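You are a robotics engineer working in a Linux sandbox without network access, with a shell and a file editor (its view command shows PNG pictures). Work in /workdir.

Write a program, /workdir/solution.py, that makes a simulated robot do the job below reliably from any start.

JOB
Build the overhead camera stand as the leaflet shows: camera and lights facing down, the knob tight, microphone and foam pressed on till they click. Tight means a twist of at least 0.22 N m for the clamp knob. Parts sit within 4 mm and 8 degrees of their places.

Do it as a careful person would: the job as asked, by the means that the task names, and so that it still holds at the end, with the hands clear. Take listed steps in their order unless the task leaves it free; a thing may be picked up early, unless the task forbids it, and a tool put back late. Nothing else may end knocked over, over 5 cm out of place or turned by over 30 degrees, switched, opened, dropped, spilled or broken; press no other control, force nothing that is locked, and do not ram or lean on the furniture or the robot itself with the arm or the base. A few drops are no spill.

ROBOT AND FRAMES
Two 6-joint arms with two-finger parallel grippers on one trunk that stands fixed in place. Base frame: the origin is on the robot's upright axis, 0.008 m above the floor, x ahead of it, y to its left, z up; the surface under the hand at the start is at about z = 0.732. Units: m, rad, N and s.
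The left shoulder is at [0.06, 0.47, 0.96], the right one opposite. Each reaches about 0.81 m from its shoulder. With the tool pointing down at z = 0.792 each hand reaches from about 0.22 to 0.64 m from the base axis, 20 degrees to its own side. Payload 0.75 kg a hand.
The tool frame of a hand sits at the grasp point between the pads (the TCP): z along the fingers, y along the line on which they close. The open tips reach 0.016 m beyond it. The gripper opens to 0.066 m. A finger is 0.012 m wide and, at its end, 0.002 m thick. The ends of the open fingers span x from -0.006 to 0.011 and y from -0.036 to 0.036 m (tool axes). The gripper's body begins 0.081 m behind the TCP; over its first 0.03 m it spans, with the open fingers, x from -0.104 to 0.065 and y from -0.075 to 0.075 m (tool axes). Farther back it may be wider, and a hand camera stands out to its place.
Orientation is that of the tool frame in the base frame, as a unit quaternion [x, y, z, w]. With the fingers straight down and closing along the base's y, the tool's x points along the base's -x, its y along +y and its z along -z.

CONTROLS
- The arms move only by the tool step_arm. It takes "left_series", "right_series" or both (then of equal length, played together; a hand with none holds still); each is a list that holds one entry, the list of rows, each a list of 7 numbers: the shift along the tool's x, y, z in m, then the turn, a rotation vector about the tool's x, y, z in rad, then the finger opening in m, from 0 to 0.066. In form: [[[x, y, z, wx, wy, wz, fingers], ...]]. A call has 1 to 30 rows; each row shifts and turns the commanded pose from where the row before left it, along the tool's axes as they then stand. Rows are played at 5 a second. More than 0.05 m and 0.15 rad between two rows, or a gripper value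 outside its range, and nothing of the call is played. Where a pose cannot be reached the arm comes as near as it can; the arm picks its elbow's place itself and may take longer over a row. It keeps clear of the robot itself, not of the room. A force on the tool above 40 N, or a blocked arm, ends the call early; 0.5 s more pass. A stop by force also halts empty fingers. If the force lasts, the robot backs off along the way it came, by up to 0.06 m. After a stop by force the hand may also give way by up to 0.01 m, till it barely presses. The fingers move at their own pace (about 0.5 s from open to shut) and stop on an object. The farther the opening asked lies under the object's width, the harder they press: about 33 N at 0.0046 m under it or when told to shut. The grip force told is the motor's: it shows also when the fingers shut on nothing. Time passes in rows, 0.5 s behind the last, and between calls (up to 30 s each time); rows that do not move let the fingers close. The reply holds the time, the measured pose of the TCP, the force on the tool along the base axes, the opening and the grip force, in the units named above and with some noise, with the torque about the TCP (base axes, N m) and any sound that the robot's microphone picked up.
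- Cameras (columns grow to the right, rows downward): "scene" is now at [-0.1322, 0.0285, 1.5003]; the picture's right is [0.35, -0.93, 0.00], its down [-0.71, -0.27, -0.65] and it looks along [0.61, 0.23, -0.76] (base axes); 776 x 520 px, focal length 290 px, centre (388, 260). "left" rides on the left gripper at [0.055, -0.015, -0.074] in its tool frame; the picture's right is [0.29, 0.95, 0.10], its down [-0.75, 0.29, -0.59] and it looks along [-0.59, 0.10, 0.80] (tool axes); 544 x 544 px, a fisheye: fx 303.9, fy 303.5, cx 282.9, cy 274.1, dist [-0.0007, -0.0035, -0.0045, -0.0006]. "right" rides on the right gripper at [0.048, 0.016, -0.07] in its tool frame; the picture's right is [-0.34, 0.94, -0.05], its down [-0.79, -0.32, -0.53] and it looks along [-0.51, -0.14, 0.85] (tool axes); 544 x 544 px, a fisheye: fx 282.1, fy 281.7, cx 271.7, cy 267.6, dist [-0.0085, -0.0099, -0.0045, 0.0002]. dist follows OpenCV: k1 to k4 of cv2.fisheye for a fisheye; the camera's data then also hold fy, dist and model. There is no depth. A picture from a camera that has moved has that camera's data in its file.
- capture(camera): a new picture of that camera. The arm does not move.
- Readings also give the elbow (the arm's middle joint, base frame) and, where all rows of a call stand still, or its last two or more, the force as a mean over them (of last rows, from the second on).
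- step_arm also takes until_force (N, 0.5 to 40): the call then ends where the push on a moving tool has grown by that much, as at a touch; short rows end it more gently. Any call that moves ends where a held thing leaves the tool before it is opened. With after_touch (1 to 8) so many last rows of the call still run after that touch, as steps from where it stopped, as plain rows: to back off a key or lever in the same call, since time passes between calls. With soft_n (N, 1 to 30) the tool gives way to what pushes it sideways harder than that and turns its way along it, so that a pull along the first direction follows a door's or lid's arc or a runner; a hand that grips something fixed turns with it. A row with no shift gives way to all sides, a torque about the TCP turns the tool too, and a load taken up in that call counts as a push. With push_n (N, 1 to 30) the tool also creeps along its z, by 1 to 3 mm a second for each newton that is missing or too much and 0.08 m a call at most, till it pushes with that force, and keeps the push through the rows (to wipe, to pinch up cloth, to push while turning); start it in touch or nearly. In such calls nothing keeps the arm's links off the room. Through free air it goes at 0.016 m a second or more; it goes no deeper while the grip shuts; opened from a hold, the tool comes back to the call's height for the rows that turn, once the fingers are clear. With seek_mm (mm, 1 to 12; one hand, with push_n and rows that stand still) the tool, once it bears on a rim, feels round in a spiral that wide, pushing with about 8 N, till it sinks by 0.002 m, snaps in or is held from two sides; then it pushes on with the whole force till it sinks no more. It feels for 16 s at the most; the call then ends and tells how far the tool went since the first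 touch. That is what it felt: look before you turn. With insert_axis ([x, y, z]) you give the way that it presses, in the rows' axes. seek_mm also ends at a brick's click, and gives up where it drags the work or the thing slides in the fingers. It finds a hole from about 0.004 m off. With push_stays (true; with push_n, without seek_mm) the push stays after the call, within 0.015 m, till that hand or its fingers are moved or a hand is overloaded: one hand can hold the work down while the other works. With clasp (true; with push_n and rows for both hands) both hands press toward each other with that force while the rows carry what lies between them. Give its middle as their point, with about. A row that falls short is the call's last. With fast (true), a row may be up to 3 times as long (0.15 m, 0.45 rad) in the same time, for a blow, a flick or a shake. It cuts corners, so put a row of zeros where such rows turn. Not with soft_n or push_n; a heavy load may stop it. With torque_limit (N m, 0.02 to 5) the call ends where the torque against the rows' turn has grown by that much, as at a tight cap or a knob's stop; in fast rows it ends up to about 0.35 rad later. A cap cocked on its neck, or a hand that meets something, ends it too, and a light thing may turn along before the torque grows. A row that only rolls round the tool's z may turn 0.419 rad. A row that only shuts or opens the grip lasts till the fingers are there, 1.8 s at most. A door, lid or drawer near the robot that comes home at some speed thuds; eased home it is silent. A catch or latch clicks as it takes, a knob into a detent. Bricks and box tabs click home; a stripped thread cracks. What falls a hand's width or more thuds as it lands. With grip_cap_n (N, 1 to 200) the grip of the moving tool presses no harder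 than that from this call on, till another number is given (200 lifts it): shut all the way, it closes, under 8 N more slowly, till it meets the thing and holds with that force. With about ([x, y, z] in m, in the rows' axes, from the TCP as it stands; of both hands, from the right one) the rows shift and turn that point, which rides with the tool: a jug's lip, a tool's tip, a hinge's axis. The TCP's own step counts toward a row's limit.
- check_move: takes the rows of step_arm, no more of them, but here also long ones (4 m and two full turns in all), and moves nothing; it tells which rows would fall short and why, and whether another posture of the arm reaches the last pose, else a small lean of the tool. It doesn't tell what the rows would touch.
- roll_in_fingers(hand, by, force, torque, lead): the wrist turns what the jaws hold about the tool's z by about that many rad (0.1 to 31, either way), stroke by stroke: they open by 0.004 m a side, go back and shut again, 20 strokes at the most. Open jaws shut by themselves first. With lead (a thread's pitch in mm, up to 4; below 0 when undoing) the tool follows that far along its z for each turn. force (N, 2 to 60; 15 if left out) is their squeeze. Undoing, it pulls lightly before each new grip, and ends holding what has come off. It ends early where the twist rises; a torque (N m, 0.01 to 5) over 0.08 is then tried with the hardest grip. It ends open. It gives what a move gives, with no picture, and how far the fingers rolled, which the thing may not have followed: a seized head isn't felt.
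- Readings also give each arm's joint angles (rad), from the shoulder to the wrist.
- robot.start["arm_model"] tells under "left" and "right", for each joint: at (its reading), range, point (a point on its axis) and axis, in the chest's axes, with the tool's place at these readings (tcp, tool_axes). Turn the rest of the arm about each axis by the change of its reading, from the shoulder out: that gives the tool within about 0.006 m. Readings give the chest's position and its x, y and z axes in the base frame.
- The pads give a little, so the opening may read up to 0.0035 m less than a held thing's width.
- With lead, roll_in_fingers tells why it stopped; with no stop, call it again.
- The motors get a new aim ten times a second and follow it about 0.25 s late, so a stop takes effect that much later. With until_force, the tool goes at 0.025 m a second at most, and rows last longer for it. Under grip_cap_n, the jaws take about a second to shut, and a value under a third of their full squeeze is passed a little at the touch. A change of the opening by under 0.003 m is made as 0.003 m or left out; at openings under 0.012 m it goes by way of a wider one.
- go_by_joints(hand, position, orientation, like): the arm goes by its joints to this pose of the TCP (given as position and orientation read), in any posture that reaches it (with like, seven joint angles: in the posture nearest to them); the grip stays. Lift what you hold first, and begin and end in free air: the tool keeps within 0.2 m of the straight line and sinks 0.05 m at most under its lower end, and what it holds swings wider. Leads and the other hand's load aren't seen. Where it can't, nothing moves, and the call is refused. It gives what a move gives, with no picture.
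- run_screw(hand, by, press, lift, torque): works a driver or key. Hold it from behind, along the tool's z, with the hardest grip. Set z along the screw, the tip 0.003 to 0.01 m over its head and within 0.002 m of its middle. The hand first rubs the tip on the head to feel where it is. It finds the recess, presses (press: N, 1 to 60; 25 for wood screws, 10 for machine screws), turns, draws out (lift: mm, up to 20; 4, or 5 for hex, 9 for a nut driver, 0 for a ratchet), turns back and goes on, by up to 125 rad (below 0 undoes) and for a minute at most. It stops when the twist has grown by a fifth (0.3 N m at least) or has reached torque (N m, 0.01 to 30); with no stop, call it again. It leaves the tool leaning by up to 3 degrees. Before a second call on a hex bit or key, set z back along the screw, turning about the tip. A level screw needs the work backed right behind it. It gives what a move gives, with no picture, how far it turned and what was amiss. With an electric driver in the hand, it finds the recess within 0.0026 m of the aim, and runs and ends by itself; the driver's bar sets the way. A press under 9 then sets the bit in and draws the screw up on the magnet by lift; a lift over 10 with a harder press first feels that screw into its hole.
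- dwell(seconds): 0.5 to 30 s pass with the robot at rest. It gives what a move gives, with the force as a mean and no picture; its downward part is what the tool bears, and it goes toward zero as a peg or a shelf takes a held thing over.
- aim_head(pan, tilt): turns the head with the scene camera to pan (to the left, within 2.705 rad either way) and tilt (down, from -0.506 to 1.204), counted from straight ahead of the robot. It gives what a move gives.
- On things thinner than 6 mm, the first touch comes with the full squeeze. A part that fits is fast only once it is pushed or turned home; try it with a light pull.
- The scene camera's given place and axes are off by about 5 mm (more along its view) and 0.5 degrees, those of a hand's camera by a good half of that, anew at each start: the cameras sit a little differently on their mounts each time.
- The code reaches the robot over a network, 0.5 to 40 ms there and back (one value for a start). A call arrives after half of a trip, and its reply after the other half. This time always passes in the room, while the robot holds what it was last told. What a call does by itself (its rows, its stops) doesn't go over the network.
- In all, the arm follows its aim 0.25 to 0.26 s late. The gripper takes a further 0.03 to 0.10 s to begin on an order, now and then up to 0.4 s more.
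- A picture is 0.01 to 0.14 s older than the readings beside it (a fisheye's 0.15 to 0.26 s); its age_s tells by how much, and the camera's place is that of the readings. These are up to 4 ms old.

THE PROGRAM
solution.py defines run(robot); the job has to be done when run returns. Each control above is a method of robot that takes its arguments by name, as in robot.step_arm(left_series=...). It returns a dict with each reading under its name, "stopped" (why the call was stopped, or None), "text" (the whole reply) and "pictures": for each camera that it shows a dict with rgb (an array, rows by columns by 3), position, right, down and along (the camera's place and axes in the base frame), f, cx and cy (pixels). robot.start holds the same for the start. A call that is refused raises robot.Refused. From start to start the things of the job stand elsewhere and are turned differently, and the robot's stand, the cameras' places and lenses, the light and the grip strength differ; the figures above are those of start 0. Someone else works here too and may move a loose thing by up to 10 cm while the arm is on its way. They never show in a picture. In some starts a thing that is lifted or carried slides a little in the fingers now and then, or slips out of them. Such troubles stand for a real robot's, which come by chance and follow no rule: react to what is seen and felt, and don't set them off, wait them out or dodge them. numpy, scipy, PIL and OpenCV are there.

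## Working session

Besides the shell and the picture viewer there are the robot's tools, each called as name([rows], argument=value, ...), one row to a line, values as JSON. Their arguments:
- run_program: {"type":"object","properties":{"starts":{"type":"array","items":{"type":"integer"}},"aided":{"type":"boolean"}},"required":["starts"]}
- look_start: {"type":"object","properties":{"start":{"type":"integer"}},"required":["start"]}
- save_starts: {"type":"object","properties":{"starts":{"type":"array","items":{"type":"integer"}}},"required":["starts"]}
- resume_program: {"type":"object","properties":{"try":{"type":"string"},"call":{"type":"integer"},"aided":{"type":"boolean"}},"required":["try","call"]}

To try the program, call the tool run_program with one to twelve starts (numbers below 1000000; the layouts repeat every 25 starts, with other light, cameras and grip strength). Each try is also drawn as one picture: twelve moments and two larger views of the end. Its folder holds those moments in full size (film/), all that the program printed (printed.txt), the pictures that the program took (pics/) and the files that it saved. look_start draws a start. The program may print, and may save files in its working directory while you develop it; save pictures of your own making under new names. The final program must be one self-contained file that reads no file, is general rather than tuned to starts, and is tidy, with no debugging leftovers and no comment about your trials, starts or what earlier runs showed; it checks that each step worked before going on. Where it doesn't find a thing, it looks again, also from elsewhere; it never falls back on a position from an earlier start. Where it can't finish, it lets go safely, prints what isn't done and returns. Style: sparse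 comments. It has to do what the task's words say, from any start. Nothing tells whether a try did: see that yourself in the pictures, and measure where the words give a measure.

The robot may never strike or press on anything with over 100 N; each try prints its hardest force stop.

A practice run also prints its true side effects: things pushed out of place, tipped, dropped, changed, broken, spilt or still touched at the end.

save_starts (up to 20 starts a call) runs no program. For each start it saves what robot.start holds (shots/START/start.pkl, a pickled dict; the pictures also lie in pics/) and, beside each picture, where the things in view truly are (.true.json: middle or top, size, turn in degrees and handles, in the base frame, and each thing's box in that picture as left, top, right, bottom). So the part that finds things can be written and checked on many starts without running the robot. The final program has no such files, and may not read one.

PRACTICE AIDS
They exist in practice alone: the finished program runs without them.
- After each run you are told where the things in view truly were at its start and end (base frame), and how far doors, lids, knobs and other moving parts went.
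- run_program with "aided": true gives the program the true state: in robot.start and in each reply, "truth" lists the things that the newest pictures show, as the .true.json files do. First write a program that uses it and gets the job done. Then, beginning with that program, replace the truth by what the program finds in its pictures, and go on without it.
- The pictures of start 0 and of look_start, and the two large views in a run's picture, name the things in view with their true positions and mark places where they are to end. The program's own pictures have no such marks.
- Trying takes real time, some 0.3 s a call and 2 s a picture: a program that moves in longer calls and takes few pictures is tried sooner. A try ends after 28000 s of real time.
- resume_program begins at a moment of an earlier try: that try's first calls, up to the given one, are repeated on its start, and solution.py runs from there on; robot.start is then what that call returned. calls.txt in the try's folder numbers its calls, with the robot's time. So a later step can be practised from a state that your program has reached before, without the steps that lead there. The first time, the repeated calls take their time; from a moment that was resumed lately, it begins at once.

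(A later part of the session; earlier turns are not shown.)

```bash
cd /workdir && kill 5067; cat src/a_geom.py src/b_shape.py src/d_view.py
```

```text
"""Builds the overhead camera stand.

The parts are found by colour and located by fitting their edges in the hand cameras' pictures. One Kalman
filter holds their poses together with the arms' joint offsets, the camera mounts and the kit's size.
Each part is then picked (and regripped if need be), sighted over its seat, lowered by feel and checked.
"""
import contextlib
import functools
import heapq
import itertools

import cv2
import numpy as np
from scipy.spatial import ConvexHull
from scipy.spatial.transform import Rotation

MM = 0.001
DEG = np.pi / 180
X, Y, Z = np.eye(3)
norm = np.linalg.norm


class Trouble(Exception):
    """A step did not work."""


# ---------------------------------------------------------------- geometry

def unit(v):
    v = np.asarray(v, float)
    return v / np.maximum(norm(v, axis=-1, keepdims=True), 1e-12)


def rot(vector):
    return cv2.Rodrigues(np.asarray(vector, float))[0]


def rotvec(R):
    return Rotation.from_matrix(R).as_rotvec()


def pose(R=np.eye(3), p=np.zeros(3)):
    T = np.zeros(np.broadcast_shapes(np.shape(R)[:-2], np.shape(p)[:-1]) + (4, 4))
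    T[..., :3, :3], T[..., :3, 3], T[..., 3, 3] = R, p, 1
    return T


def turn(axis, angles):
    """Poses turned about a coordinate axis (0, 1 or 2)."""
    i, j = (axis + 1) % 3, (axis + 2) % 3
    T = np.tile(np.eye(4), np.shape(angles) + (1, 1))
    T[..., i, i] = T[..., j, j] = np.cos(angles)
    T[..., j, i] = np.sin(angles)
    T[..., i, j] = -T[..., j, i]
    return T


def spins(count):
    return turn(2, np.arange(count) * 2 * np.pi / count)


def inv(T):
    R = np.swapaxes(T[..., :3, :3], -1, -2)
    return pose(R, -(R @ T[..., :3, 3:])[..., 0])


def apply(T, points):
    shift = T[..., None, :3, 3] if np.ndim(points) > 1 else T[..., :3, 3]
    return np.asarray(points) @ np.swapaxes(T[..., :3, :3], -1, -2) + shift


def moved(T, shift):
    return pose(T[..., :3, :3], T[..., :3, 3] + shift)


def turned(T, R, pivot):
    return pose(R, pivot - R @ pivot) @ T


def step(d):
    """The pose of a shift and a rotation vector."""
    return pose(rot(d[3:]), d[:3])


def gap(A, B):
    """The step from A to B in the axes of A."""
    D = inv(A) @ B
    return np.r_[D[:3, 3], rotvec(D[:3, :3])]


def skew(v):
    return np.array([[0, -v[2], v[1]], [v[2], 0, -v[0]], [-v[1], v[0], 0]])


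def adjoint(T):
    A = np.zeros((6, 6))
    A[:3, :3] = A[3:, 3:] = T[:3, :3]
    A[:3, 3:] = skew(T[:3, 3]) @ T[:3, :3]
    return A


def swing(a, b):
    """The shortest rotation from direction a to direction b."""
    return rot(unit(np.cross(a, b) + 1e-11 * X) * angle(a, b))


def angle(a, b):
    return np.arctan2(norm(np.cross(a, b), axis=-1), np.sum(np.multiply(a, b), -1))


def heading(v):
    return np.arctan2(v[..., 1], v[..., 0])


def ramp(value, zero, one):
    return np.clip((value - zero) / (one - zero), 0, 1)


def wrap(a, period=2 * np.pi):
    return (a + period / 2) % period - period / 2


def spread_out(points, costs, count, apart):
    """The indices of the cheapest points that lie this far apart."""
    for _ in range(count):
        if np.isfinite(costs[i := costs.argmin()]):
            costs = np.where(norm(points - points[i], axis=1) < apart, np.inf, costs)
            yield i


# ---------------------------------------------------------------- shapes

class Shape:
    """A part as convex solids, sampled edges and coloured spots. Built in mm, kept in m."""

    def __init__(self, scale, pitch=2.0):
        self.k, self.pitch, self.fillet = scale * MM, pitch, 0
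        self.edges = np.zeros((0, 14))      # point, tangent, two face normals, drawn (1) or sunk (-1), fillet
        self.spots = np.zeros((0, 7))       # point, normal, colour
        self.solids, self.corners, self.cones = [], [], []

    def _edge(self, points, tangents, n1, n2, line=False):
        rows = np.zeros((len(points), 14))
        rows[:, :3], rows[:, 3:6], rows[:, 6:9], rows[:, 9:12] = points * self.k, tangents, n1, n2
        rows[:, 12:] = line, self.fillet * self.k
        self.edges = np.vstack([self.edges, rows])

    def segment(self, a, b, n1=Z, n2=Z, line=False):
        a, b = np.array(a, float), np.array(b, float)
        length = norm(b - a)
        n = int(np.ceil(2 * (length / self.pitch) ** 0.7))
        end = min(0.3, (1.5 + 0.6 * self.fillet) / length)
        self._edge(a + np.linspace(end, 1 - end, n)[:, None] * (b - a), unit(b - a), n1, n2, line)

    def circle(self, x, y, r, z, face=1, wall=0):
        n = int(np.ceil(4 * (np.pi * r / self.pitch) ** 0.7)) + 4
        a = np.arange(n) * 2 * np.pi / n
        out = np.c_[np.cos(a), np.sin(a), 0 * a]
        self._edge([x, y, z] + r * out, np.cross(Z, out), face * Z, wall * out if wall else face * Z)

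    def outline(self, x0, x1, y0, y1, z, face=1, sunk=False):
        ring = [(x0, y0, z), (x1, y0, z), (x1, y1, z), (x0, y1, z)]
        for a, b in zip(ring, np.roll(ring, -1, 0)):
            self.segment(a, b, face * Z, face * Z, -sunk)

    def solid(self, corners):
        corners = np.array(corners, float) * self.k
        self.corners.append(corners)
        self.solids.append(np.unique(ConvexHull(corners).equations.round(7), axis=0))

    def prism(self, ring, z0, z1, foot=True):
        ring = np.c_[ring, np.zeros(len(ring))]
        after = np.roll(ring, -1, 0)
        walls = unit(np.cross(after - ring, Z))
        for a, b, wall, before in zip(ring, after, walls, np.roll(walls, 1, 0)):
            self.segment(a + z1 * Z, b + z1 * Z, Z, wall)
            if foot:
                self.segment(a + z0 * Z, b + z0 * Z, -Z, wall)
            self.segment(a + z0 * Z, a + z1 * Z, before, wall)
        self.solid(np.vstack([ring + z0 * Z, ring + z1 * Z]))

    def box(self, x0, x1, y0, y1, z0, z1, foot=True):
        (x0, x1), (y0, y1) = sorted((x0, x1)), sorted((y0, y1))
        self.prism([(x0, y0), (x1, y0), (x1, y1), (x0, y1)], z0, z1, foot)

    def tray(self, x, y, half_x, half_y, z0, z1, wall=2.8):
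        for k in (-1, 1):
            self.box(x + k * half_x, x + k * (half_x - wall), y - half_y, y + half_y, z0, z1, foot=False)
            for j in (-1, 1):
                self.box(x + k * (half_x - wall), x + k * 0.46 * half_x, y + j * half_y, y + j * (half_y - wall),
                         z0, z1, foot=False)

    def round(self, r, z0, z1, x=0, y=0, top=None, rims=(-1, 1)):
        top = top or r
        for face in rims:
            self.circle(x, y, *((top, z1) if face > 0 else (r, z0)), face, 1)
        self.cones.append(np.array([x, y, r, top, z0, z1]) * self.k)
        self.solid([(x + s * np.cos(a), y + s * np.sin(a), z)
                    for a in np.arange(12) * np.pi / 6 for s, z in ((r, z0), (top, z1))])

    def paint(self, colour, points, normals=Z):
        rows = np.zeros((len(points), 7))
        rows[:, :3], rows[:, 3:6], rows[:, 6] = np.array(points) * self.k, normals, COLOURS.index(colour)
        self.spots = np.vstack([self.spots, rows])

    def paint_ring(self, colour, r, z, face=1, x=0, y=0, n=10):
        a = (np.arange(n) + 0.5) * 2 * np.pi / n
        out = np.c_[np.cos(a), np.sin(a), 0 * a]
        self.paint(colour, [x, y, z] + r * out, face * Z if face else out)

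    def finish(self, prune=True):
        """Drops the edges that lie inside the part or on a joint between its solids."""
        e, keep = self.edges, np.ones(len(self.edges), bool)
        n1, n2 = e[:, 6:9], e[:, 9:12]
        for probe in (0.6 * n1 - 0.2 * n2, 0.6 * n2 - 0.2 * n1):
            keep &= depth_in(self.solids, e[:, :3] + probe * MM) < 0
        self.edges = e[keep | (e[:, 12] < 0) | (not prune)]
        self.points = np.vstack(self.corners)
        self.middle = (self.points.min(0) + self.points.max(0)) / 2
        self.radius = norm(self.points - self.middle, axis=1).max()
        return self

    def seen_from(self, eye):
        """The edge samples that show from a point given in the part's frame; only creases keep their fillet."""
        rows = [self.edges]
        for x, y, r0, r1, z0, z1 in self.cones:
            d = norm(eye[:2] - [x, y])
            r = r0 + (r1 - r0) * (eye[2] - z0) / (z1 - z0)
            if d < 1.15 * abs(r) or d < 0.3 * abs(eye[2] - z0):
                continue
            u = np.linspace(0.15, 0.85, max(2, int((z1 - z0) / self.k / self.pitch)))[:, None]
            for side in (-1, 1):
                out = rot(Z * (heading(eye - [x, y, 0]) + side * np.arccos(r / d)))[:, 0]
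                a, b = [x, y, z0] + r0 * out, [x, y, z1] + r1 * out
                rows.append(np.c_[a + u * (b - a), np.tile(np.r_[unit(b - a), out, out, 0, 0], (len(u), 1))])
        e = np.vstack(rows)
        ray, n1, n2 = unit(eye - e[:, :3]), e[:, 6:9], e[:, 9:12]
        f1, f2, flat = ((a * b).sum(1, keepdims=True) for a, b in ((ray, n1), (ray, n2), (n1, n2)))
        shows = (np.maximum(f1, f2)[:, 0] > 0.12) | (np.arange(len(e)) >= len(self.edges))
        shows[shows] = ~hidden(self.solids, eye, (e[:, :3] + 1.5 * MM * n1 * (e[:, 12:13] < 0))[shows], -0.25 * MM)
        crest = unit(np.where(f1 * f2 < 0, n1 * abs(f2) + n2 * abs(f1), n1 + n2))
        e[:, :3] += e[:, 13:] * (crest - (n1 + n2) / (1 + flat))
        e[:, 13:] *= f1 * f2 > 0
        return e[shows]


def stack(solids):
    return np.vstack(solids), np.cumsum([0] + [len(s) for s in solids[:-1]])


def placed(solids, T):
    back = inv(T)
    return [s @ back for s in solids]


def depth_in(solids, points):
    """How deep each point lies in the nearest solid; negative outside."""
    planes, starts = stack(solids)
    return -np.maximum.reduceat(points @ planes[:, :3].T + planes[:, 3], starts, 1).min(1)


def hidden(solids, eye, points, margin):
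    if not solids or not len(points):
        return np.zeros(len(points), bool)
    planes, starts = stack(solids)
    slope = ((points - eye) @ planes[:, :3].T).astype(np.float32) + 1e-12
    t = (margin - planes[:, :3] @ eye - planes[:, 3]).astype(np.float32) / slope
    enter = np.maximum.reduceat(np.where(slope < 0, t, 0), starts, 1)
    leave = np.minimum.reduceat(np.where(slope > 0, t, 1), starts, 1)
    return (np.maximum(enter, 0) < np.minimum(leave, 1)).any(1)


# ---------------------------------------------------------------- pictures

def camera_pose(picture):
    axes = np.stack([picture["right"], picture["down"], picture["along"]], 1)
    return pose(Rotation.from_matrix(axes).as_matrix(), picture["position"])


class Match:
    """A shape's pose in a camera's frame, with the share of its edges and colours that were found there."""

    def __init__(self, M, score=0.0, count=0, colours=0.0, information=None):
        self.M, self.score, self.count, self.colours, self.information = M, score, count, colours, information
        self.surprise = 0.0

    @property
    def merit(self):
        """Ranks rival poses: the right one explains many edges and the colours too."""
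        return self.score * self.colours ** 0.5 * self.count ** 0.2


class Head:
    name, q = "scene", None

    def __init__(self):
        self.mount, self.white = None, np.ones(3)

    def eye(self, _):
        return self.mount


class View:
    def __init__(self, picture, camera):
        self.camera, self.q, self.lens = camera, camera.q, picture.get("dist")
        self.focal = np.array([picture["f"], picture.get("fy", picture["f"])])
        self.centre = np.array([picture["cx"], picture["cy"]])
        self.image = cv2.GaussianBlur(picture["rgb"].astype(np.float32), (0, 0), 0.7)
        self.size = np.array(self.image.shape[1::-1])
        self.fingers = [] if self.q is None else placed(finger_shape(camera.width).solids, inv(camera.mount))
        self.blockers, self.grains = self.fingers, {}
        self.glare = np.clip(0.97 * np.percentile(self.image[::2, ::2, 1], 99.8), 205, 240)

    @property
    def pose(self):
        return self.camera.eye(self.q)

    def balance(self, uv):
        """Takes the camera's colour cast from places that are mostly grey."""
        pixels = self.sample(uv[None])[0].clip(1)
        self.camera.white = np.median(pixels / pixels.mean(1, keepdims=True), 0)

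    def tints(self):
        """How well each pixel shows each of the colours, from 0 to 1."""
        rgb = self.image / self.camera.white.astype(np.float32)
        red, green, blue = np.moveaxis(np.log(rgb + 7), 2, 0)
        warm, gold, hue, light = red - green, green - blue, red - blue, np.log(rgb.mean(2) + 1)
        light += 1.2 * hue - np.median(np.r_[4.8, light[(hue > 0.3) & (hue < 0.8) & (light > 4)]])
        grey = ramp(np.minimum(warm, gold), -0.25, -0.12)
        bright = [ramp(warm, 0.75, 1.05), ramp(warm, 0.36, 0.52) * ramp(warm, 1.3, 1.05) * ramp(gold, 0.1, 0.25),
                  ramp(gold, 0.58, 0.8) * ramp(abs(warm - 0.22), 0.4, 0.27),
                  ramp(warm, -0.05, -0.22) * ramp(gold, 0, 0.2), ramp(gold, -0.12, -0.28)]
        neutral = grey * ramp(hue, 0.38, 0.24)
        return np.dstack([grey * ramp(hue, 0.8, 0.55) * ramp(light, 0.2, -0.1), neutral * ramp(light, -0.1, 0.12),
                          *bright, np.maximum(neutral, 0.45 * (1 - np.max(bright, 0)))])

    def project(self, P):
        if self.lens is None:
            return P[..., :2] / np.maximum(P[..., 2:], 1e-3) * self.focal + self.centre
        r = np.hypot(P[..., 0], P[..., 1])
        t = np.arctan2(r, P[..., 2])
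        bent = t * np.polyval([*self.lens[::-1], 1], t * t)
        return P[..., :2] * (bent / np.maximum(r, 1e-9))[..., None] * self.focal + self.centre

    def inside(self, uv):
        within = (uv > 4).all(-1) & (uv < self.size - 5).all(-1)
        return within if self.lens is None else within & (norm((uv - self.centre) / self.focal, axis=-1) < 0.95)

    def sample(self, uv, image=None, mode=cv2.INTER_CUBIC):
        uv = uv.astype(np.float32)
        return cv2.remap(self.image if image is None else image, uv[..., 0], uv[..., 1], mode,
                         borderMode=cv2.BORDER_REPLICATE)

    def shows(self, P):
        return self.inside(self.project(P)) & (P[:, 2] > 0.01) & ~hidden(self.blockers, np.zeros(3), P, 0.7 * MM)

    def edges(self, shape, M, fine=True):
        """The visible edge samples, their places in the picture and their normals there. Fine ones include the grid."""
        e = shape.seen_from(inv(M)[:3, 3])
        e = e[self.shows(apply(M, e[:, :3])) & (fine | (e[:, 12] < 1))]
        uv = self.project(apply(M, e[:, :3]))
        return e, uv, unit(self.project(apply(M, e[:, :3] + 1e-4 * e[:, 3:6])) - uv)[:, ::-1] * [1, -1]

    def crossings(self, e, uv, normal, reach):
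        """The three clearest edges across each sample: their offsets in pixels and their weights."""
        offsets = np.arange(-reach - 3, reach + 4)
        along = normal[:, None, ::-1] * [-1, 1]
        profile = sum(self.sample(uv[:, None] + offsets[:, None] * normal[:, None] + k * along)
                      for k in (-1.5, 0, 1.5)) / 3
        light = np.maximum(profile.mean(2), 0)
        ridge = 1.3 * np.maximum(2 * light[:, 2:-2] - light[:, :-4] - light[:, 4:], 0)
        change = np.where(e[:, 12:13] > 0, ridge, norm(profile[:, 3:-1] - profile[:, 1:-3], axis=2))
        a, b, c = change[:, :-2], change[:, 1:-1], change[:, 2:]
        place = offsets[3:-3] + np.clip((a - c) / np.minimum(2 * (a - 2 * b + c), -1e-6), -0.5, 0.5)
        contrast = (b / (5 + 0.06 * light[:, 3:-3])) ** 2
        weight = ((b > a) & (b >= c)) * contrast / (1 + contrast) * np.sqrt(b / (b.max(1, keepdims=True) + 1e-6))
        best = np.argsort(-weight, 1)[:, :3]
        return np.take_along_axis(place, best, 1), np.take_along_axis(weight, best, 1)

    def slopes(self, M, points, normal):
        P = apply(M, points)
        uv = self.project(P)
        g = np.stack([((self.project(P + 1e-5 * axis) - uv) * normal).sum(1) for axis in M[:3, :3].T], 1) / 1e-5
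        return uv, np.c_[g, np.cross(points, g)]

    def fit(self, shape, M, expected, doubt, reaches):
        """Pulls the shape's edges onto the picture's, against a prior pose with covariance doubt."""
        prior = np.linalg.inv(doubt)
        for reach in reaches:
            e, start, normal = self.edges(shape, M, reach < 5)
            if len(e) < 6:
                return Match(M)
            offsets, weights = self.crossings(e, start, normal, reach)
            for spread in reach * np.array([0.6, 0.45, 0.3, 0.3]):
                uv, J = self.slopes(M, e[:, :3], normal)
                misses = offsets - ((uv - start) * normal).sum(1)[:, None]
                trust = weights * np.exp(-0.5 * (misses / spread) ** 2)
                pick = np.arange(len(e)), trust.argmax(1)
                W = trust[pick] / (1.5 * spread) ** 2 / (1 + (e[:, 13] / MM) ** 2)
                H = J.T @ (J * W[:, None])
                M = M @ step(np.linalg.solve(H + prior, J.T @ (W * misses[pick]) + prior @ gap(M, expected)))
        colours = self.agreement(shape, M)[0]
        score = trust[pick].mean() * min(1, 0.4 + 0.8 * colours)
        H *= 60 / (60 + len(e))
        depth_doubt = np.r_[shape.middle - inv(M)[:3, 3], 0, 0, 0] * 0.3 * MM / shape.radius
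        pull = H @ depth_doubt
        return Match(M, score, len(e), colours, H - np.outer(pull, pull) / (1 + pull @ depth_doubt))

    def spots(self, shape, M):
        """The visible colour spots: their places in the picture, their colours and their weights."""
        s, eye = shape.spots, inv(M)[:3, 3]
        facing = (unit(eye - s[:, :3]) * s[:, 3:6]).sum(1)
        seen = (facing > 0.25) & self.shows(apply(M, s[:, :3])) & ~hidden(shape.solids, eye, s[:, :3] + MM * s[:, 3:6], 0)
        return self.project(apply(M, s[seen, :3])), s[seen, 6].astype(int), facing[seen]

    def agreement(self, shape, M, shifts=np.zeros((1, 2))):
        uv, colours, weights = self.spots(shape, M)
        u, v = np.clip(uv + shifts[:, None] + 0.5, 0, self.size - 1).astype(int).T
        glare = self.image[v, u, 1] > self.glare
        return (weights @ np.maximum(self.tints[v, u, colours[:, None]], 0.6 * glare) + 0.4) / (weights.sum() + 0.5)

    def directions(self, blur):
        """The picture's edges as doubled-angle vectors."""
        if blur not in self.grains:
            image = cv2.GaussianBlur(self.image, (0, 0), 0.6 * blur)
            scale = (24 + 0.32 * image.mean(2, keepdims=True)) / blur ** 0.5
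            gx, gy = cv2.Sobel(image, -1, 1, 0) / scale, cv2.Sobel(image, -1, 0, 1) / scale
            xx, yy, xy = (gx * gx).sum(2), (gy * gy).sum(2), (gx * gy).sum(2)
            grain = np.dstack([xx - yy, 2 * xy]) / (1 + xx + yy)[..., None]
            self.grains[blur] = cv2.GaussianBlur(grain, (0, 0), 1.2 * blur)
        return self.grains[blur]

    def sweep(self, shape, poses):
        """How well the edges of a wooden shape agree with the picture's in each of the poses."""
        M, scores = inv(self.pose) @ poses, []
        e = shape.seen_from(inv(M[len(M) // 2])[:3, 3])
        e = e[norm(apply(M[len(M) // 2], e[:, :3]), axis=1) < 0.45]
        covered = cv2.dilate(cv2.erode(self.tints[..., :-1].max(2), np.ones((5, 5))), np.ones((17, 17)))
        grain = self.directions(2) * (1 - covered.astype(np.float32))[..., None]
        for some in np.array_split(M, 12):
            uv, ahead = (self.project(apply(some, e[:, :3] + k * e[:, 3:6])) for k in (0, MM))
            u, v = np.moveaxis(unit(ahead - uv), 2, 0)
            found = self.sample(uv, grain, cv2.INTER_NEAREST) * self.inside(uv)[..., None] if len(e) else uv
            scores.extend((found[..., 0] * (v * v - u * u) - 2 * found[..., 1] * u * v).sum(1))
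        return np.array(scores)

    def slide(self, shape, M, reach, blur=1):
        """Shifts the shape across the picture to where its edges and colours agree best."""
        e, uv, n = (a[::max(1, len(a) // 150)] for a in self.edges(shape, M, False))
        if len(e) < 6:
            return Match(M)
        marks = 2 * blur * np.arange(-(reach // (2 * blur)), reach // (2 * blur) + 1)
        shifts = np.stack(np.meshgrid(marks, marks), -1).reshape(-1, 2)
        found = self.sample(uv + shifts[:, None], self.directions(blur), cv2.INTER_NEAREST)
        scores = found.reshape(len(shifts), -1) @ np.c_[n[:, 0] ** 2 - n[:, 1] ** 2, 2 * n[:, 0] * n[:, 1]].ravel()
        scores = scores / (len(e) + 8) * (0.3 + 0.7 * self.agreement(shape, M, shifts))
        middle = apply(M, e[:, :3].mean(0))
        J = (self.project(middle + 1e-5 * np.eye(3)) - self.project(middle)).T / 1e-5
        return Match(moved(M, np.linalg.pinv(J) @ shifts[scores.argmax()]), scores.max(), len(e))
```

```bash
cd /workdir && cat src/f_world.py src/g_space.py
```

```text
# ---------------------------------------------------------------- what is known

class Thing:
    def __init__(self, name, kind):
        self.name, self.kind = name, kind
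        self.parent, self.local, self.shape, self.size = None, None, None, 1.0
        self.tried, self.trail, self.score, self.clicked = [], [], 0.0, False

    @property
    def known(self):
        return self.local is not None and (not isinstance(self.parent, Thing) or self.parent.known)

    @property
    def pose(self):
        return self.local if self.parent is None else self.parent.pose @ self.local

    @property
    def middle(self):
        return apply(self.pose, self.shape.middle)

    @property
    def solids(self):
        return placed(self.shape.solids, self.pose)

    @property
    def squashed(self):
        return self.kind.soft and isinstance(self.parent, Arm) and self.parent.width < 0.85 * self.parent.grasp.width

    @property
    def twins(self):
        """The turns of the part that make no difference."""
        centre = pose(p=self.shape.middle * Z)
        return centre @ self.kind.twins @ inv(centre)

    def rests(self):
        """The rotations in which the part can lie, the steadiest first."""
        pieces = self.shape.corners
        centre = np.average([piece.mean(0) for piece in pieces], 0, [ConvexHull(piece).volume for piece in pieces])
        outline = apply(spins(1 if self.kind.keyed else 24), self.shape.points).reshape(-1, 3)
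        planes = np.unique(ConvexHull(outline).equations.round(6), axis=0)
        heights = -(planes[:, :3] @ centre + planes[:, 3])
        steady = (depth_in([planes], centre + heights[:, None] * planes[:, :3]) > -1e-5) & (heights < 3 * heights.min())
        ups = []
        for up in -planes[steady, :3][np.argsort(heights[steady])]:
            if all(angle(self.kind.twins[:, :3, :3] @ up, other).min() > 0.3 for other in ups):
                ups.append(up)
        return [swing(up, Z) for up in ups] if self.kind.seat else [np.eye(3)]

    def nearest(self, T):
        """Of the poses that are as good as T, the one that is turned the least against the present one."""
        poses = T @ self.twins
        return poses[(poses * self.pose)[:, :3, :3].sum((1, 2)).argmax()]

    def lookalike(self, T):
        """Pose T turned over about the part's first piece, which leaves much of the outline the same."""
        return turned(T, rot(np.pi * T[:3, 0]), apply(T, self.shape.corners[0].mean(0)))

    def mistrust(self, grasp):
        """A cost on grasps like those that were tried already."""
        return sum(1.5 * np.exp(-((self.twins @ T - grasp)[:, :3] ** 2 @ [5, 5, 5, 1e4]).sum(1).min()) for T in self.tried)

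    def around(self, point, R):
        """The pose with this rotation that has the part's middle at the point."""
        return pose(R, point - R @ self.shape.middle)

    def rides_on(self, other):
        return self is other or self.parent is other or isinstance(self.parent, Thing) and self.parent.rides_on(other)


def doubt_of(shift, spin):
    return np.diag(np.r_[np.broadcast_to(shift, 3), np.broadcast_to(spin, 3)] ** 2)


def slab(x, y, z):
    return np.unique(ConvexHull(list(itertools.product(x, y, z))).equations.round(7), axis=0)


SLACK = doubt_of(0.6 * MM, 0.0025)
DECK = slab((-0.4, 0.2), (-0.8, 0.8), (0, 0.92))


class World:
    """A Kalman filter over the arms' errors, the kit's scale and the things' poses on their parents."""

    def __init__(self, robot, arms, things):
        self.robot, self.arms, self.things, self.head = robot, arms, things, Head()
        keys = [(arm, field) for arm in arms for field in ("offsets", "root", "slack", "mount")]
        keys += [(self.head, "mount")] + [(thing, "local") for thing in things]
        self.slot = {key: slice(6 * i + 1, 6 * i + 7) for i, key in enumerate(keys)}
        self.P = np.zeros((6 * len(keys) + 1,) * 2)
        self.P[0, 0] = 0.03 ** 2
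        self.scale, self.drawn_scale, self.table_height = 0.97, None, 0.74
        self.last_seen, self.rest = {arm: arm.q for arm in arms}, None
        self.board, self.room = things[0], [DECK, slab((-1, 2), (0.57, 1), (0, 2))]
        for arm in arms:
            self.add((arm, "offsets"), doubt_of([0.02, 0.01, 0.012], [0.045, 0.035, 0.03]))
            self.add((arm, "root"), doubt_of(1.5 * MM, 0.002))
            self.add((arm, "slack"), SLACK)
            self.add((arm, "mount"), doubt_of(2.6 * MM, 0.006))
        self.redraw()

    def add(self, key, doubt):
        self.P[self.slot[key], self.slot[key]] += doubt

    def redraw(self):
        self.drawn_scale = self.scale
        for thing in self.things:
            thing.shape = Shape(self.scale * thing.size, thing.kind.pitch)
            thing.kind.draw(thing.shape)
            thing.shape.finish()

    def put(self, thing, T, doubt, parent=None):
        """Forgets what was known of a thing and starts from pose T."""
        for arm in self.arms:
            arm.held = thing if arm is parent else None if arm.held is thing else arm.held
        thing.parent, thing.local = parent, T if parent is None else inv(parent.pose) @ T
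        slot = self.slot[thing, "local"]
        self.P[slot], self.P[:, slot] = 0, 0
        self.loosen(thing, doubt)

    def forget(self, thing):
        if thing.known:
            thing.trail.append(np.r_[thing.middle[:2], self.table_height + 0.02])
        self.put(thing, None, doubt_of(0, 0))

    def loosen(self, thing, doubt, pivot=None):
        A = adjoint(pose(p=thing.shape.middle if pivot is None else pivot))
        A[:, 5] *= thing.kind.sides > 0
        self.add((thing, "local"), A @ doubt @ A.T)

    def effect(self, owner, frame):
        """How the state moves an arm's tool or a thing, as a step in the axes of frame."""
        J, back = np.zeros((6, len(self.P))), inv(frame)
        while isinstance(owner, Thing):
            J[:, self.slot[owner, "local"]] = adjoint(back @ owner.pose)
            owner = owner.parent
        if owner in self.arms:
            frames = owner.frames(owner.q)
            J[:, self.slot[owner, "offsets"]] = np.array([adjoint(back @ F)[:, 3 + a] for F, a in zip(frames, AXES)]).T
            J[:, self.slot[owner, "root"]] = adjoint(back @ owner.root)
            J[:, self.slot[owner, "slack"]] = adjoint(back @ frames[-1])
        return J

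    def aim_head(self, pan, tilt):
        self.robot.aim_head(pan=pan, tilt=tilt)
        self.head.mount = None
        self.add((self.head, "mount"), doubt_of([0.005, 0.005, 0.01], 0.009))
        return self.capture(self.head)

    def capture(self, arm):
        """A picture taken at rest, since it is older than the readings."""
        if any(each.reply is not self.rest for each in self.arms):
            self.rest = self.robot.dwell(seconds=0.5)
            for each in self.arms:
                each.read(self.rest)
        picture = self.robot.capture(camera=arm.name)["pictures"][arm.name]
        if arm is self.head:
            arm.mount = camera_pose(picture) if arm.mount is None else arm.mount
            return View(picture, arm)
        kept = np.exp(-norm((arm.q - self.last_seen[arm]) * [2, 2, 2, 1, 1, 1]))
        slot = self.slot[arm, "slack"]
        self.P[slot] *= kept
        self.P[:, slot] *= kept
        self.P[slot, slot] += (1 - kept ** 2) * SLACK
        arm.slack, self.last_seen[arm] = step(kept * gap(np.eye(4), arm.slack)), arm.q
        return View(picture, arm)

    def obscure(self, view, thing):
        """Tells the view what may hide the thing."""
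        solids = [s for t in self.things if t.known and t is not thing for s in placed(t.shape.solids[t.kind.floors:], t.pose)]
        solids += [s for arm in self.arms if arm is not view.camera for s in arm_solids(arm, arm.q)]
        view.blockers = view.fingers + placed(solids, inv(view.pose))

    def expect(self, view, thing):
        """Where a fresh view should show the thing, how that depends on the state, and its covariance."""
        T, camera = thing.pose, view.pose
        M = inv(camera) @ T
        J = self.effect(thing, T) - self.effect(view.camera, T)
        J[:, self.slot[view.camera, "mount"]] = -adjoint(inv(M))
        J[:3, 0] = inv(M)[:3, 3]
        M[:3, 3] *= self.drawn_scale / self.scale
        self.obscure(view, thing)
        return M, J, J @ self.P @ J.T + doubt_of(0.02 * MM, 1e-4)

    def match(self, view, thing):
        M, _, S = self.expect(view, thing)
        e, _, normal = view.edges(thing.shape, M)
        if len(e) < 6:
            return Match(M)
        slopes = view.slopes(M, e[:, :3], normal)[1]
        spread = np.sqrt(np.percentile(((slopes @ S) * slopes).sum(1), 85))
        tries = [(M, (3, 2, 2))]
        if spread > 1:
            tries.append((M, (7, 4, 3, 2)))
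        if spread > 2.5:
            start = view.slide(thing.shape, M, int(min(3 * spread, 60))).M
            tries += [(start, (4, 3, 2)), (start, (11, 7, 4, 3, 2))]
        if spread > 10:
            starts = [view.slide(thing.shape, start, 100, 2).M for start in turn(2, [0, -0.09, 0.09]) @ M]
            tries += [(start, (40, 25, 25, 15, 15, 9, 5, 3, 2)) for start in [M, *starts]]
        matches = [view.fit(thing.shape, start, M, S, reaches) for start, reaches in tries]
        for match in matches:
            d = gap(M, match.M)
            match.surprise = d @ np.linalg.solve(S, d)
        return max(matches, key=lambda match: match.score * min(1, match.count / len(e)) - 0.002 * match.surprise)

    def absorb(self, view, thing, match):
        M, J, S = self.expect(view, thing)
        self.update(J, S, gap(M, match.M), match.information)

    def pin(self, thing, change, information):
        """Takes it as measured that a thing's pose on its parent is off by this step."""
        J = np.eye(len(self.P))[self.slot[thing, "local"]]
        S = J @ self.P @ J.T + doubt_of(0.02 * MM, 1e-4)
        self.update(J, S, np.linalg.solve(np.linalg.inv(S) + information, information @ change), information)

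    def update(self, J, S, change, information):
        gain = self.P @ J.T @ np.linalg.inv(S)
        self.P -= gain @ (S - np.linalg.inv(np.linalg.inv(S) + information)) @ gain.T
        self.P = (self.P + self.P.T) / 2
        dx = gain @ change
        self.scale *= 1 + dx[0]
        for (owner, field), slot in self.slot.items():
            value = getattr(owner, field)
            if value is not None:
                setattr(owner, field, value + dx[slot] if field == "offsets" else value @ step(dx[slot]))
        if abs(self.scale / self.drawn_scale - 1) > 0.002:
            self.redraw()

    def sight_fingers(self, view):
        """Corrects the camera's place on its hand by the look of the fingers."""
        arm, shape = view.camera, finger_shape(view.camera.width)
        M, J = inv(arm.mount), np.zeros((6, len(self.P)))
        J[:, self.slot[arm, "mount"]] = -adjoint(arm.mount)
        S = J @ self.P @ J.T + doubt_of(0.1 * MM, 0.001)
        view.blockers = []
        match = max((view.fit(shape, start, M, S, reaches) for start in (M, view.slide(shape, M, 30).M)
                     for reaches in ((4, 3, 2), (16, 10, 6, 3, 2))), key=lambda match: match.score)
        view.blockers = view.fingers
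        if match.score > 0.4:
            self.update(J, S, gap(M, match.M), match.information / 4)
        return match


def arm_solids(arm, q):
    """The arm's hand and forearm as convex solids in the base frame."""
    frames = arm.frames(q)
    hand, forearm = finger_shape(arm.width), Shape(1)
    for limits in (((-22, 22), (-75, 75), (-108, -80)), ((20, 66), (-26, 26), (-98, -62)),
                   ((-104, -20), (-22, 22), (-140, -96)), ((-30, 30), (-30, 30), (-230, -108))):
        hand.solid(list(itertools.product(*limits)))
    forearm.solid(list(itertools.product((-30, 30), (-30, 30), (-30, 300))))
    return placed(hand.solids, frames[-1]) + placed(forearm.solids, frames[2])


# ---------------------------------------------------------------- free space

@functools.lru_cache(64)
def hand_balls(opening):
    """Balls that cover the hand, as rows of centre and radius in the tool's frame."""
    finger = []
    for z in (15.6, 11, 5, -2, -10, -19, -30):
        u = (16 - z) / 46
        finger += [(x, y, z, 0.4 + 1.5 * u) for x in np.linspace(-1.3 - 16 * u, 8.4 + 9 * u, 3)
                   for y in (0.4 + 4 * u, 1.6 + 20 * u)]
    finger += [(x, 14, z, 15) for x in (-12, 2, 17) for z in (-46, -66)]
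    balls = [(x, k * (y + opening / MM / 2), z, r) for x, y, z, r in finger for k in (-1, 1)]
    balls += [(x, y, -95, 20) for x in (-10, 10) for y in range(-63, 64, 21)]
    balls += [(x, y, z, r) for x, z, r in ((53, -76, 18), (33, -88, 16), (-87, -113, 27), (-52, -125, 24))
              for y in (-12, 12)]
    balls += [(0, 0, -130, 31), (0, 0, -165, 36), (0, 0, -200, 38)]
    return np.array(balls) * MM


def load_balls(thing, local):
    points = thing.shape.edges[:, :3]
    points = points[np.unique((points / 0.008).round(), axis=0, return_index=True)[1]]
    return np.c_[apply(local, points), np.full(len(points), 2 * MM)]


LEVERS = np.array([3, 3, 3, 1, 1, 0.7])
LIFTS = np.array([(0, -a, b, 0, (a - b) / 2, 0) for a, b in ((0.12, 0), (0.25, 0), (0.3, 0.3), (0.45, 0.15), (0.75, 0.4))])


class Space:
    """What one arm has to keep clear of just now."""

    def __init__(self, world, arm, leave_out=(), alone=False):
        self.arm, self.floor, self.board = arm, world.table_height, world.board
        self.groups = [(t.middle, t.shape.radius, t.solids) for t in world.things
                       if t.known and not t.rides_on(arm) and t not in leave_out]
        self.groups.append((np.zeros(3), 9, world.room))
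        for other in world.arms:
            for q in [other.q, *other.intent] if other is not arm and not alone else ():
                frames = other.frames(q)
                load = placed(other.held.shape.solids, frames[-1] @ other.held.local) if other.held else []
                self.groups.append((frames[3][:3, 3], 0.36, arm_solids(other, q) + load))

    def clearance(self, centres, radii, worth=1):
        points = centres.reshape(-1, 3)
        room = np.minimum(points[:, 2] - self.floor, 0.1)
        for middle, radius, solids in self.groups:
            near = np.flatnonzero(((points - middle) ** 2).sum(1) < (radius + 0.065) ** 2)
            for some in np.array_split(near, 1 + len(near) // 8000) if len(near) else ():
                room[some] = np.minimum(room[some], -depth_in(solids, points[some]))
        return ((room.reshape(centres.shape[:-1]) - radii) * worth).min(-1)

    def around_hand(self, T, opening):
        """The hand's clearance, that of its bulky parts counting for less."""
        balls = hand_balls(opening)
        return self.clearance(apply(T, balls[:, :3]), balls[:, 3], np.where(balls[:, 3] > 0.01, 0.3, 1))

    def around_forearm(self, q):
        return self.clearance(apply(self.arm.frames(q)[2], np.outer(np.linspace(0.05, 0.27, 6), Z)), 0.038)

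    def around_arm(self, q):
        """The clearance of the hand, its load and the forearm in each posture."""
        arm, balls = self.arm, hand_balls(self.arm.width)
        if arm.held:
            balls = np.vstack([balls, load_balls(arm.held, arm.held.local)])
        return np.minimum(self.clearance(apply(arm.frames(q)[-1], balls[:, :3]), balls[:, 3]), self.around_forearm(q))

    def lookouts(self, point, distance, elevation=55 * DEG, bearing=None, across=np.zeros(3)):
        """Postures from which the hand's camera sees a point, the best first; across is a line of sight to avoid."""
        arm = self.arm
        outward = heading(point - arm.shoulder[:3, 3])
        far, high, side, roll, lean = (a.ravel() for a in np.meshgrid(
            distance * np.array([1, 1.25, 1.6, 2.1]), np.arange(10, 86, 15) * DEG, np.arange(-80, 81, 20) * DEG,
            np.array([0, -50, 50, -100, 100, -150, 150]) * DEG, np.array([12, 24]) * DEG))
        T = turn(2, outward + side) @ turn(1, high - np.pi / 2) @ DOWN
        eyes = point - far[:, None] * T[:, :3, 2]
        T = T @ turn(2, roll) @ turn(1, lean)
        T = moved(T, eyes - apply(T, arm.mount[:3, 3]))
        q = arm.postures(T)
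        cost = 4 * np.log(far / distance) + ((high - elevation) / 0.4) ** 2 + 3 * (unit(point - eyes) @ across) ** 2
        cost += (side / 1.5) ** 2 if bearing is None else (wrap(outward + side - bearing) / 0.4) ** 2
        cost = (cost[:, None] + 0.5 * strain(q) + 0.35 * abs(q - arm.q).max(-1)).ravel()
        order = np.argsort(cost)[:np.isfinite(cost).sum()]
        solids = [s for middle, radius, group in self.groups for s in group if depth_in([s], point[None])[0] < -0.02]
        for some in np.array_split(order, 1 + len(order) // 30) if len(order) else ():
            postures = q.reshape(-1, 6)[some]
            yield from postures[(self.around_arm(postures) > 0.025) & ~hidden(solids, point, eyes[some // 2], 4 * MM)]


class Route:
    """Joint postures that lead an arm to a goal through free space."""

    def __init__(self, space, goal):
        self.space, self.arm, self.ends = space, space.arm, np.array([space.arm.q, goal])
        self.room_at_ends, self.margin, self.allowance, self.cramped = space.around_arm(self.ends), None, None, False

    def stops(self):
        for self.margin, self.allowance in np.array([(28, 1.5), (11, 3.5), (4.5, 3), (1, 3), (1, 9)]) * MM:
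            self.cramped = self.margin < 0.01
            if (way := self.shortest()) is not None:
                return self.eased(way) if self.arm.held else way
        raise Trouble(f"no free way for the {self.arm.name} arm")

    def free(self, q):
        """Which of the postures keep the margin; near the ends less will do."""
        least = np.minimum(0.65 * self.room_at_ends, self.room_at_ends - self.allowance)
        away = np.maximum(norm((q[:, None] - self.ends) * LEVERS, axis=2) - 0.25, 0)
        return self.space.around_arm(q) > np.minimum((least + 1.5 * self.margin * away).min(1), self.margin)

    def open_between(self, a, b):
        return self.free(np.linspace(a, b, 2 + int(norm((b - a) * LEVERS) / 0.08))).all()

    def waypoints(self):
        arm = self.arm
        for q in self.ends:
            T = arm.frames(q)[-1]
            backed = [arm.joints(moved(T, up * Z - back * T[:3, 2]), q)
                      for back, up in ((0.04, 0), (0.09, 0), (0.15, 0), (0, 0.04), (0, 0.1), (0.05, 0.05),
                                       (0.08, 0.08 * T[2, 2]), (0.16, 0.12 * T[2, 2]))]
            yield from backed + [p + lift for p in (q, backed[1]) for lift in LIFTS]
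            for far, up in ((0.04, 0.002), (0.08, 0.01), (0.12, 0.04), (0.12, 0.15)) if self.margin < 0.02 or arm.held else ():
                yield from (arm.joints(moved(T, far * side + up * Z), q) for side in spins(12)[:, :3, 0])
        if self.cramped:
            yield from self.escapes
        for between in np.linspace(*self.ends, 5)[1:-1]:
            yield from [*between + LIFTS, np.r_[arm.home[:3], between[3:]]]

    def escapes(self):
        return [stop for q in self.ends[self.room_at_ends < 0.025] for stop in self.escape(q)]

    def escape(self, q):
        """Postures that wind up and away from a cramped one, grown in random steps."""
        chance, ways, start = np.random.default_rng(0), q[None, None], self.arm.frames(q)[-1][:3, 3]
        least = min(self.space.around_arm(q) - MM, MM)
        for _ in range(40):
            ways = ways[chance.integers(len(ways), size=400)]
            tips = ways[:, -1] + unit(chance.normal(size=(400, 6))) / LEVERS * np.linspace(0, 0.16, 400)[:, None]
            gone, room = self.arm.frames(tips)[-1][:, :3, 3] - start, self.space.around_arm(tips)
            costs = np.where(room > least, -norm(gone, axis=1) - gone[:, 2] - 3 * room, np.inf)
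            ways = np.hstack([ways, tips[:, None]])[list(spread_out(tips * LEVERS, costs, 60, 0.14))]
        return ways[0]

    def shortest(self):
        stops = np.clip(list(self.waypoints()), LOWEST + 0.05, HIGHEST - 0.05)
        stops = np.vstack([self.ends, stops[self.free(stops)]])
        costs = norm((stops[:, None] - stops) * LEVERS, axis=2)
        if self.arm.held:
            costs = np.array([self.risk(np.stack(np.broadcast_arrays(start, stops), 1)) for start in stops])
        queue, reached = [(0, 0, [0])], set()
        while queue:
            _, gone, way = heapq.heappop(queue)
            if way[-1] in reached or len(way) > 1 and not self.open_between(*stops[way[-2:]]):
                continue
            if way[-1] == 1:
                return stops[way]
            reached.add(way[-1])
            for i, cost in enumerate(gone + 0.3 + costs[way[-1]]):
                heapq.heappush(queue, (cost + costs[i, 1], cost, way + [i]))
        return None

    def risk(self, ways):
        """The ways' lengths, weighted by the harm of a fall: worse from higher up, near the table's edge and far out."""
        held, legs = self.arm.held, np.diff(ways, axis=1)
        T = self.arm.frames(ways[:, :-1] + np.linspace(0.125, 0.875, 4).reshape(4, 1, 1, 1) * legs)[-1]
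        point = apply(T, apply(held.local, held.shape.middle))
        _, y, z = np.moveaxis(apply(inv(self.space.board.pose), point), -1, 0)
        leeway = np.maximum([y + 0.2, 0.78 - norm((abs(point) - abs(self.arm.shoulder[:3, 3]))[..., :2], axis=-1)], 0)
        height = np.maximum(z, 0.07)
        harm = height * (6 + 120 * np.exp(-leeway / (0.6 * height)).sum(0))
        return (norm(legs * LEVERS, axis=2) * (1 + harm.mean(0))).sum(1)

    def eased(self, way):
        """Bends the way so that the load travels low and well over the table."""
        chance, self.margin, self.allowance = np.random.default_rng(0), max(self.margin, 0.02), 1.5 * MM
        counts = 1 + (norm(np.diff(way, axis=0) * LEVERS, axis=1) / 0.9).astype(int)
        way = np.vstack([np.linspace(a, b, n, endpoint=False) for a, b, n in zip(way, way[1:], counts)] + [way[-1]])
        for spread, i in itertools.product(np.geomspace(0.4, 0.1, 8), range(1, len(way) - 1)):
            options = np.tile(way[i - 1:i + 2], (100, 1, 1))
            options[1:, 1] += spread * (chance.normal(size=(99, 6)) / LEVERS * chance.random((99, 1))
                                        + chance.random((99, 2)) @ (way[[i - 1, i + 1]] - way[i]))
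            risks = self.risk(options)
            risks[((options[:, 1] < LOWEST + 0.04) | (options[:, 1] > HIGHEST - 0.04)).any(1)] = np.inf
            better = options[np.argsort(risks)[:(risks < risks[0]).sum() + 1]]
            for a, b, c in better[self.free(better[:, 1])][:12:2]:
                if self.open_between(a, b) and self.open_between(b, c):
                    way[i] = b
                    break
        return way
```

```bash
cd /workdir && cat src/h_plan.py
```

```text
# ---------------------------------------------------------------- grasps

GAPS = np.array([14, 10, 7]) * MM       # how much wider than a part the fingers open, from roomy to tight
HOVERS = np.array([22, 15, 9]) * MM     # how high above a place a part is brought before it is lowered
SKEWS = np.array([0, -15, 15, -30, 30]) * DEG


class Grasp:
    """The tool's pose in a part's frame, with the part's width between the fingers."""

    def __init__(self, T, width, cost=0.0, firm=True):
        self.T, self.width, self.cost, self.firm = T, width, cost, firm
        self.openings = np.minimum(width + GAPS, WIDEST)

    def fits(self, thing):
        balls = np.vstack([hand_balls(self.openings[0]), hand_balls(self.width + (1.5 if self.firm else 7) * MM)])
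        return (depth_in(thing.shape.solids, apply(self.T, balls[:, :3])) + balls[:, 3]).max() < 0


def grasps_of(thing, scale, rough):
    """The pinches of a part at every lean of the hand. Rough ones are skewed and serve only to carry it."""
    grasps, kind = [], thing.kind
    grips = kind.shoulders if kind.shoulders and isinstance(thing.parent, Thing) else kind.grips
    for rank, (middle, axis, width, beyond) in enumerate(grips):
        for y, skewed in itertools.product((axis, -axis)[:1 + kind.sides % 2], SKEWS if rough and kind.keyed else [0]):
            upright = pose(p=np.array(middle) * scale * MM) @ turn(2, skewed) @ pose(np.c_[np.cross(y, -Z), y, -Z])
            back = pose(p=np.array([-3.5, 0, beyond - 16 - 11 * abs(skewed)]) * MM)
            tools = upright @ turn(1, np.arange(-180, 180, 2.5 if rough and not skewed else 7.5) * DEG) @ back
            grasps += [Grasp(T, width * scale * MM * (1 + 0.7 * abs(skewed)), 0.6 * rank + 6 * abs(skewed), not skewed)
                       for T in tools]
    return grasps


class Place:
    """A pose of a part, with what it costs each arm to have it there in each grasp."""

    def __init__(self, thing, T, rise=0.0, drop=0.0, cost=0.0):
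        self.T, self.rise, self.drop, self.cost = T, rise, drop, cost
        self.poses = T @ thing.twins

    def rate(self, arm, grasps, floor):
        """Costs by grasp, twin and wrist posture, leaving obstacles aside."""
        tools = self.poses @ np.array([grasp.T for grasp in grasps])[:, None]
        lean = angle(tools[..., :3, 2], -Z)
        usable = lean < np.where(tools[..., 2, 3] - floor > 0.08, 95 * DEG, 62 * DEG)
        usable &= norm(apply(tools, -LINKS[6]) - arm.shoulder[:3, 3], axis=-1) < 0.605
        cost = np.full(lean.shape + (2,), np.inf, np.float32)
        T = tools[usable]
        q, above = arm.postures(T), arm.postures(moved(T, (self.rise + HOVERS[0]) * Z))
        effort = np.maximum(strain(q), 0.7 * strain(above)) + np.where(abs(q - above).max(-1) < 1, 0, np.inf)
        cost[usable] = effort + (0.35 * effort ** 2 if self.rise else 0) + (lean[usable, None] / (32 * DEG)) ** 2
        return cost

    def room(self, space, tools, opening, hover):
        """The hand's clearance at the place and on its ways in and out."""
        tools = moved(tools, self.drop * Z)
        ways = [tools @ pose(p=-u * hover * Z) for u in (0, 1, 2.2)]
        ways += [moved(tools, u * (self.rise - self.drop + hover) * Z) for u in (0.5, 1)]
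        return space.around_hand(np.array(ways), opening).min(0)

    def crowding(self, space, grasp, twins):
        """What the obstacles add to those costs."""
        tools = self.poses[twins] @ grasp.T
        roomy, tight = (self.room(space, tools, grasp.openings[k], HOVERS[k]) for k in (0, -1))
        tight = np.minimum(tight, 0.3 * space.around_forearm(space.arm.postures(tools)[:, 0]))
        cost = 3 * np.exp(-np.maximum(tight, -MM) / (1.5 * MM)) + 1.5 * np.exp(-np.maximum(roomy, 0) / (2 * MM))
        cost += sum(2 * (space.around_hand(tools @ pose(p=-back * Z), grasp.openings[-1]) < 0) for back in (0.07, 0.1))
        return np.where(tight > -MM, cost, np.inf)


class Stance:
    """One way of having a part at a place: the arm, its grasp and posture, and the part's pose."""

    def __init__(self, place, space, grasp, twin, branch, cost):
        self.place, self.arm, self.grasp, self.twin, self.cost = place, space.arm, grasp, twin, cost
        self.T = place.poses[twin]
        tool = self.T @ grasp.T
        self.q = self.arm.postures(tool)[branch]
        self.opening, self.hover = max(itertools.product(grasp.openings, HOVERS), key=lambda pair: (
            min(place.room(space, tool, *pair), 2.5 * MM) + 0.1 * sum(pair)))


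class Planner:
    """Finds the cheapest chain of grasps that brings a part to one of its goals, by way of other places."""

    REGRIP = 5.0

    def __init__(self, world, thing, goals, stops=(), lift=0.0, rough=False):
        self.thing, self.spaces = thing, {arm: Space(world, arm, [thing], alone=True) for arm in world.arms}
        grasps = grasps_of(thing, world.scale, rough)
        self.holder = thing.parent if thing.parent in world.arms else None
        if self.holder:
            grasps.append(Grasp(inv(thing.local), self.holder.grasp.width, np.inf, self.holder.grasp.firm))
        self.holds = list(itertools.product(world.arms, grasps))
        self.places = [*goals, *stops] + ([] if self.holder else [Place(thing, thing.pose, lift)])
        self.goals = len(goals)
        self.tables = [np.concatenate([place.rate(arm, grasps, world.table_height) for arm in world.arms])
                       for place in self.places]
        self.best = np.array([table.min((1, 2)) for table in self.tables])
        self.best[:self.goals, [not grasp.firm for _, grasp in self.holds]] = np.inf
        self.effort = np.array([grasp.cost + thing.mistrust(grasp.T) for grasp in grasps] * 2)
        self.checked, self.stances = set(), []

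    def chain(self):
        """The cheapest list of (place, hold) by the present costs."""
        extra = np.array([place.cost for place in self.places])
        taking = self.best + self.effort
        remaining = np.where(np.arange(len(self.places)) < self.goals, extra, np.inf)
        for _ in range(4):
            holding = (self.best + remaining[:, None]).min(0)
            remaining[self.goals:] = (extra + self.REGRIP + (taking + holding).min(1))[self.goals:]
        holding = (self.best + remaining[:, None]).min(0)
        links, place = [], len(self.places) - 1
        if self.holder:
            hold = max(i for i, (arm, _) in enumerate(self.holds) if arm is self.holder)
            place, total = (self.best[:, hold] + remaining).argmin(), holding[hold]
            links.append((place, hold))
        else:
            total = remaining[place] - self.REGRIP
        while np.isfinite(total) and place >= self.goals:
            hold = (taking[place] + holding).argmin()
            links.append((place, hold))
            place = (self.best[:, hold] + remaining).argmin()
            links.append((place, hold))
        return links, total

    def solve(self):
        """Checks the cheapest chains for obstacles till one stands, and returns its cost."""
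        while True:
            links, total = self.chain()
            if not np.isfinite(total):
                return total
            if self.checked.issuperset(links):
                for p, h in links:
                    (arm, grasp), choice = self.holds[h], divmod(self.tables[p][h].argmin(), 2)
                    self.stances.append(Stance(self.places[p], self.spaces[arm], grasp, *choice, self.best[p, h]))
                return total
            for p, h in set(links) - self.checked:
                (arm, grasp), costs = self.holds[h], self.tables[p][h]
                twins = np.flatnonzero(np.isfinite(costs).any(1))
                costs[twins] += self.places[p].crowding(self.spaces[arm], grasp, twins)[:, None]
                self.best[p, h] = costs.min()
                self.checked.add((p, h))
                if np.isfinite(grasp.cost) and not grasp.fits(self.thing):
                    self.best[:, h] = np.inf
```

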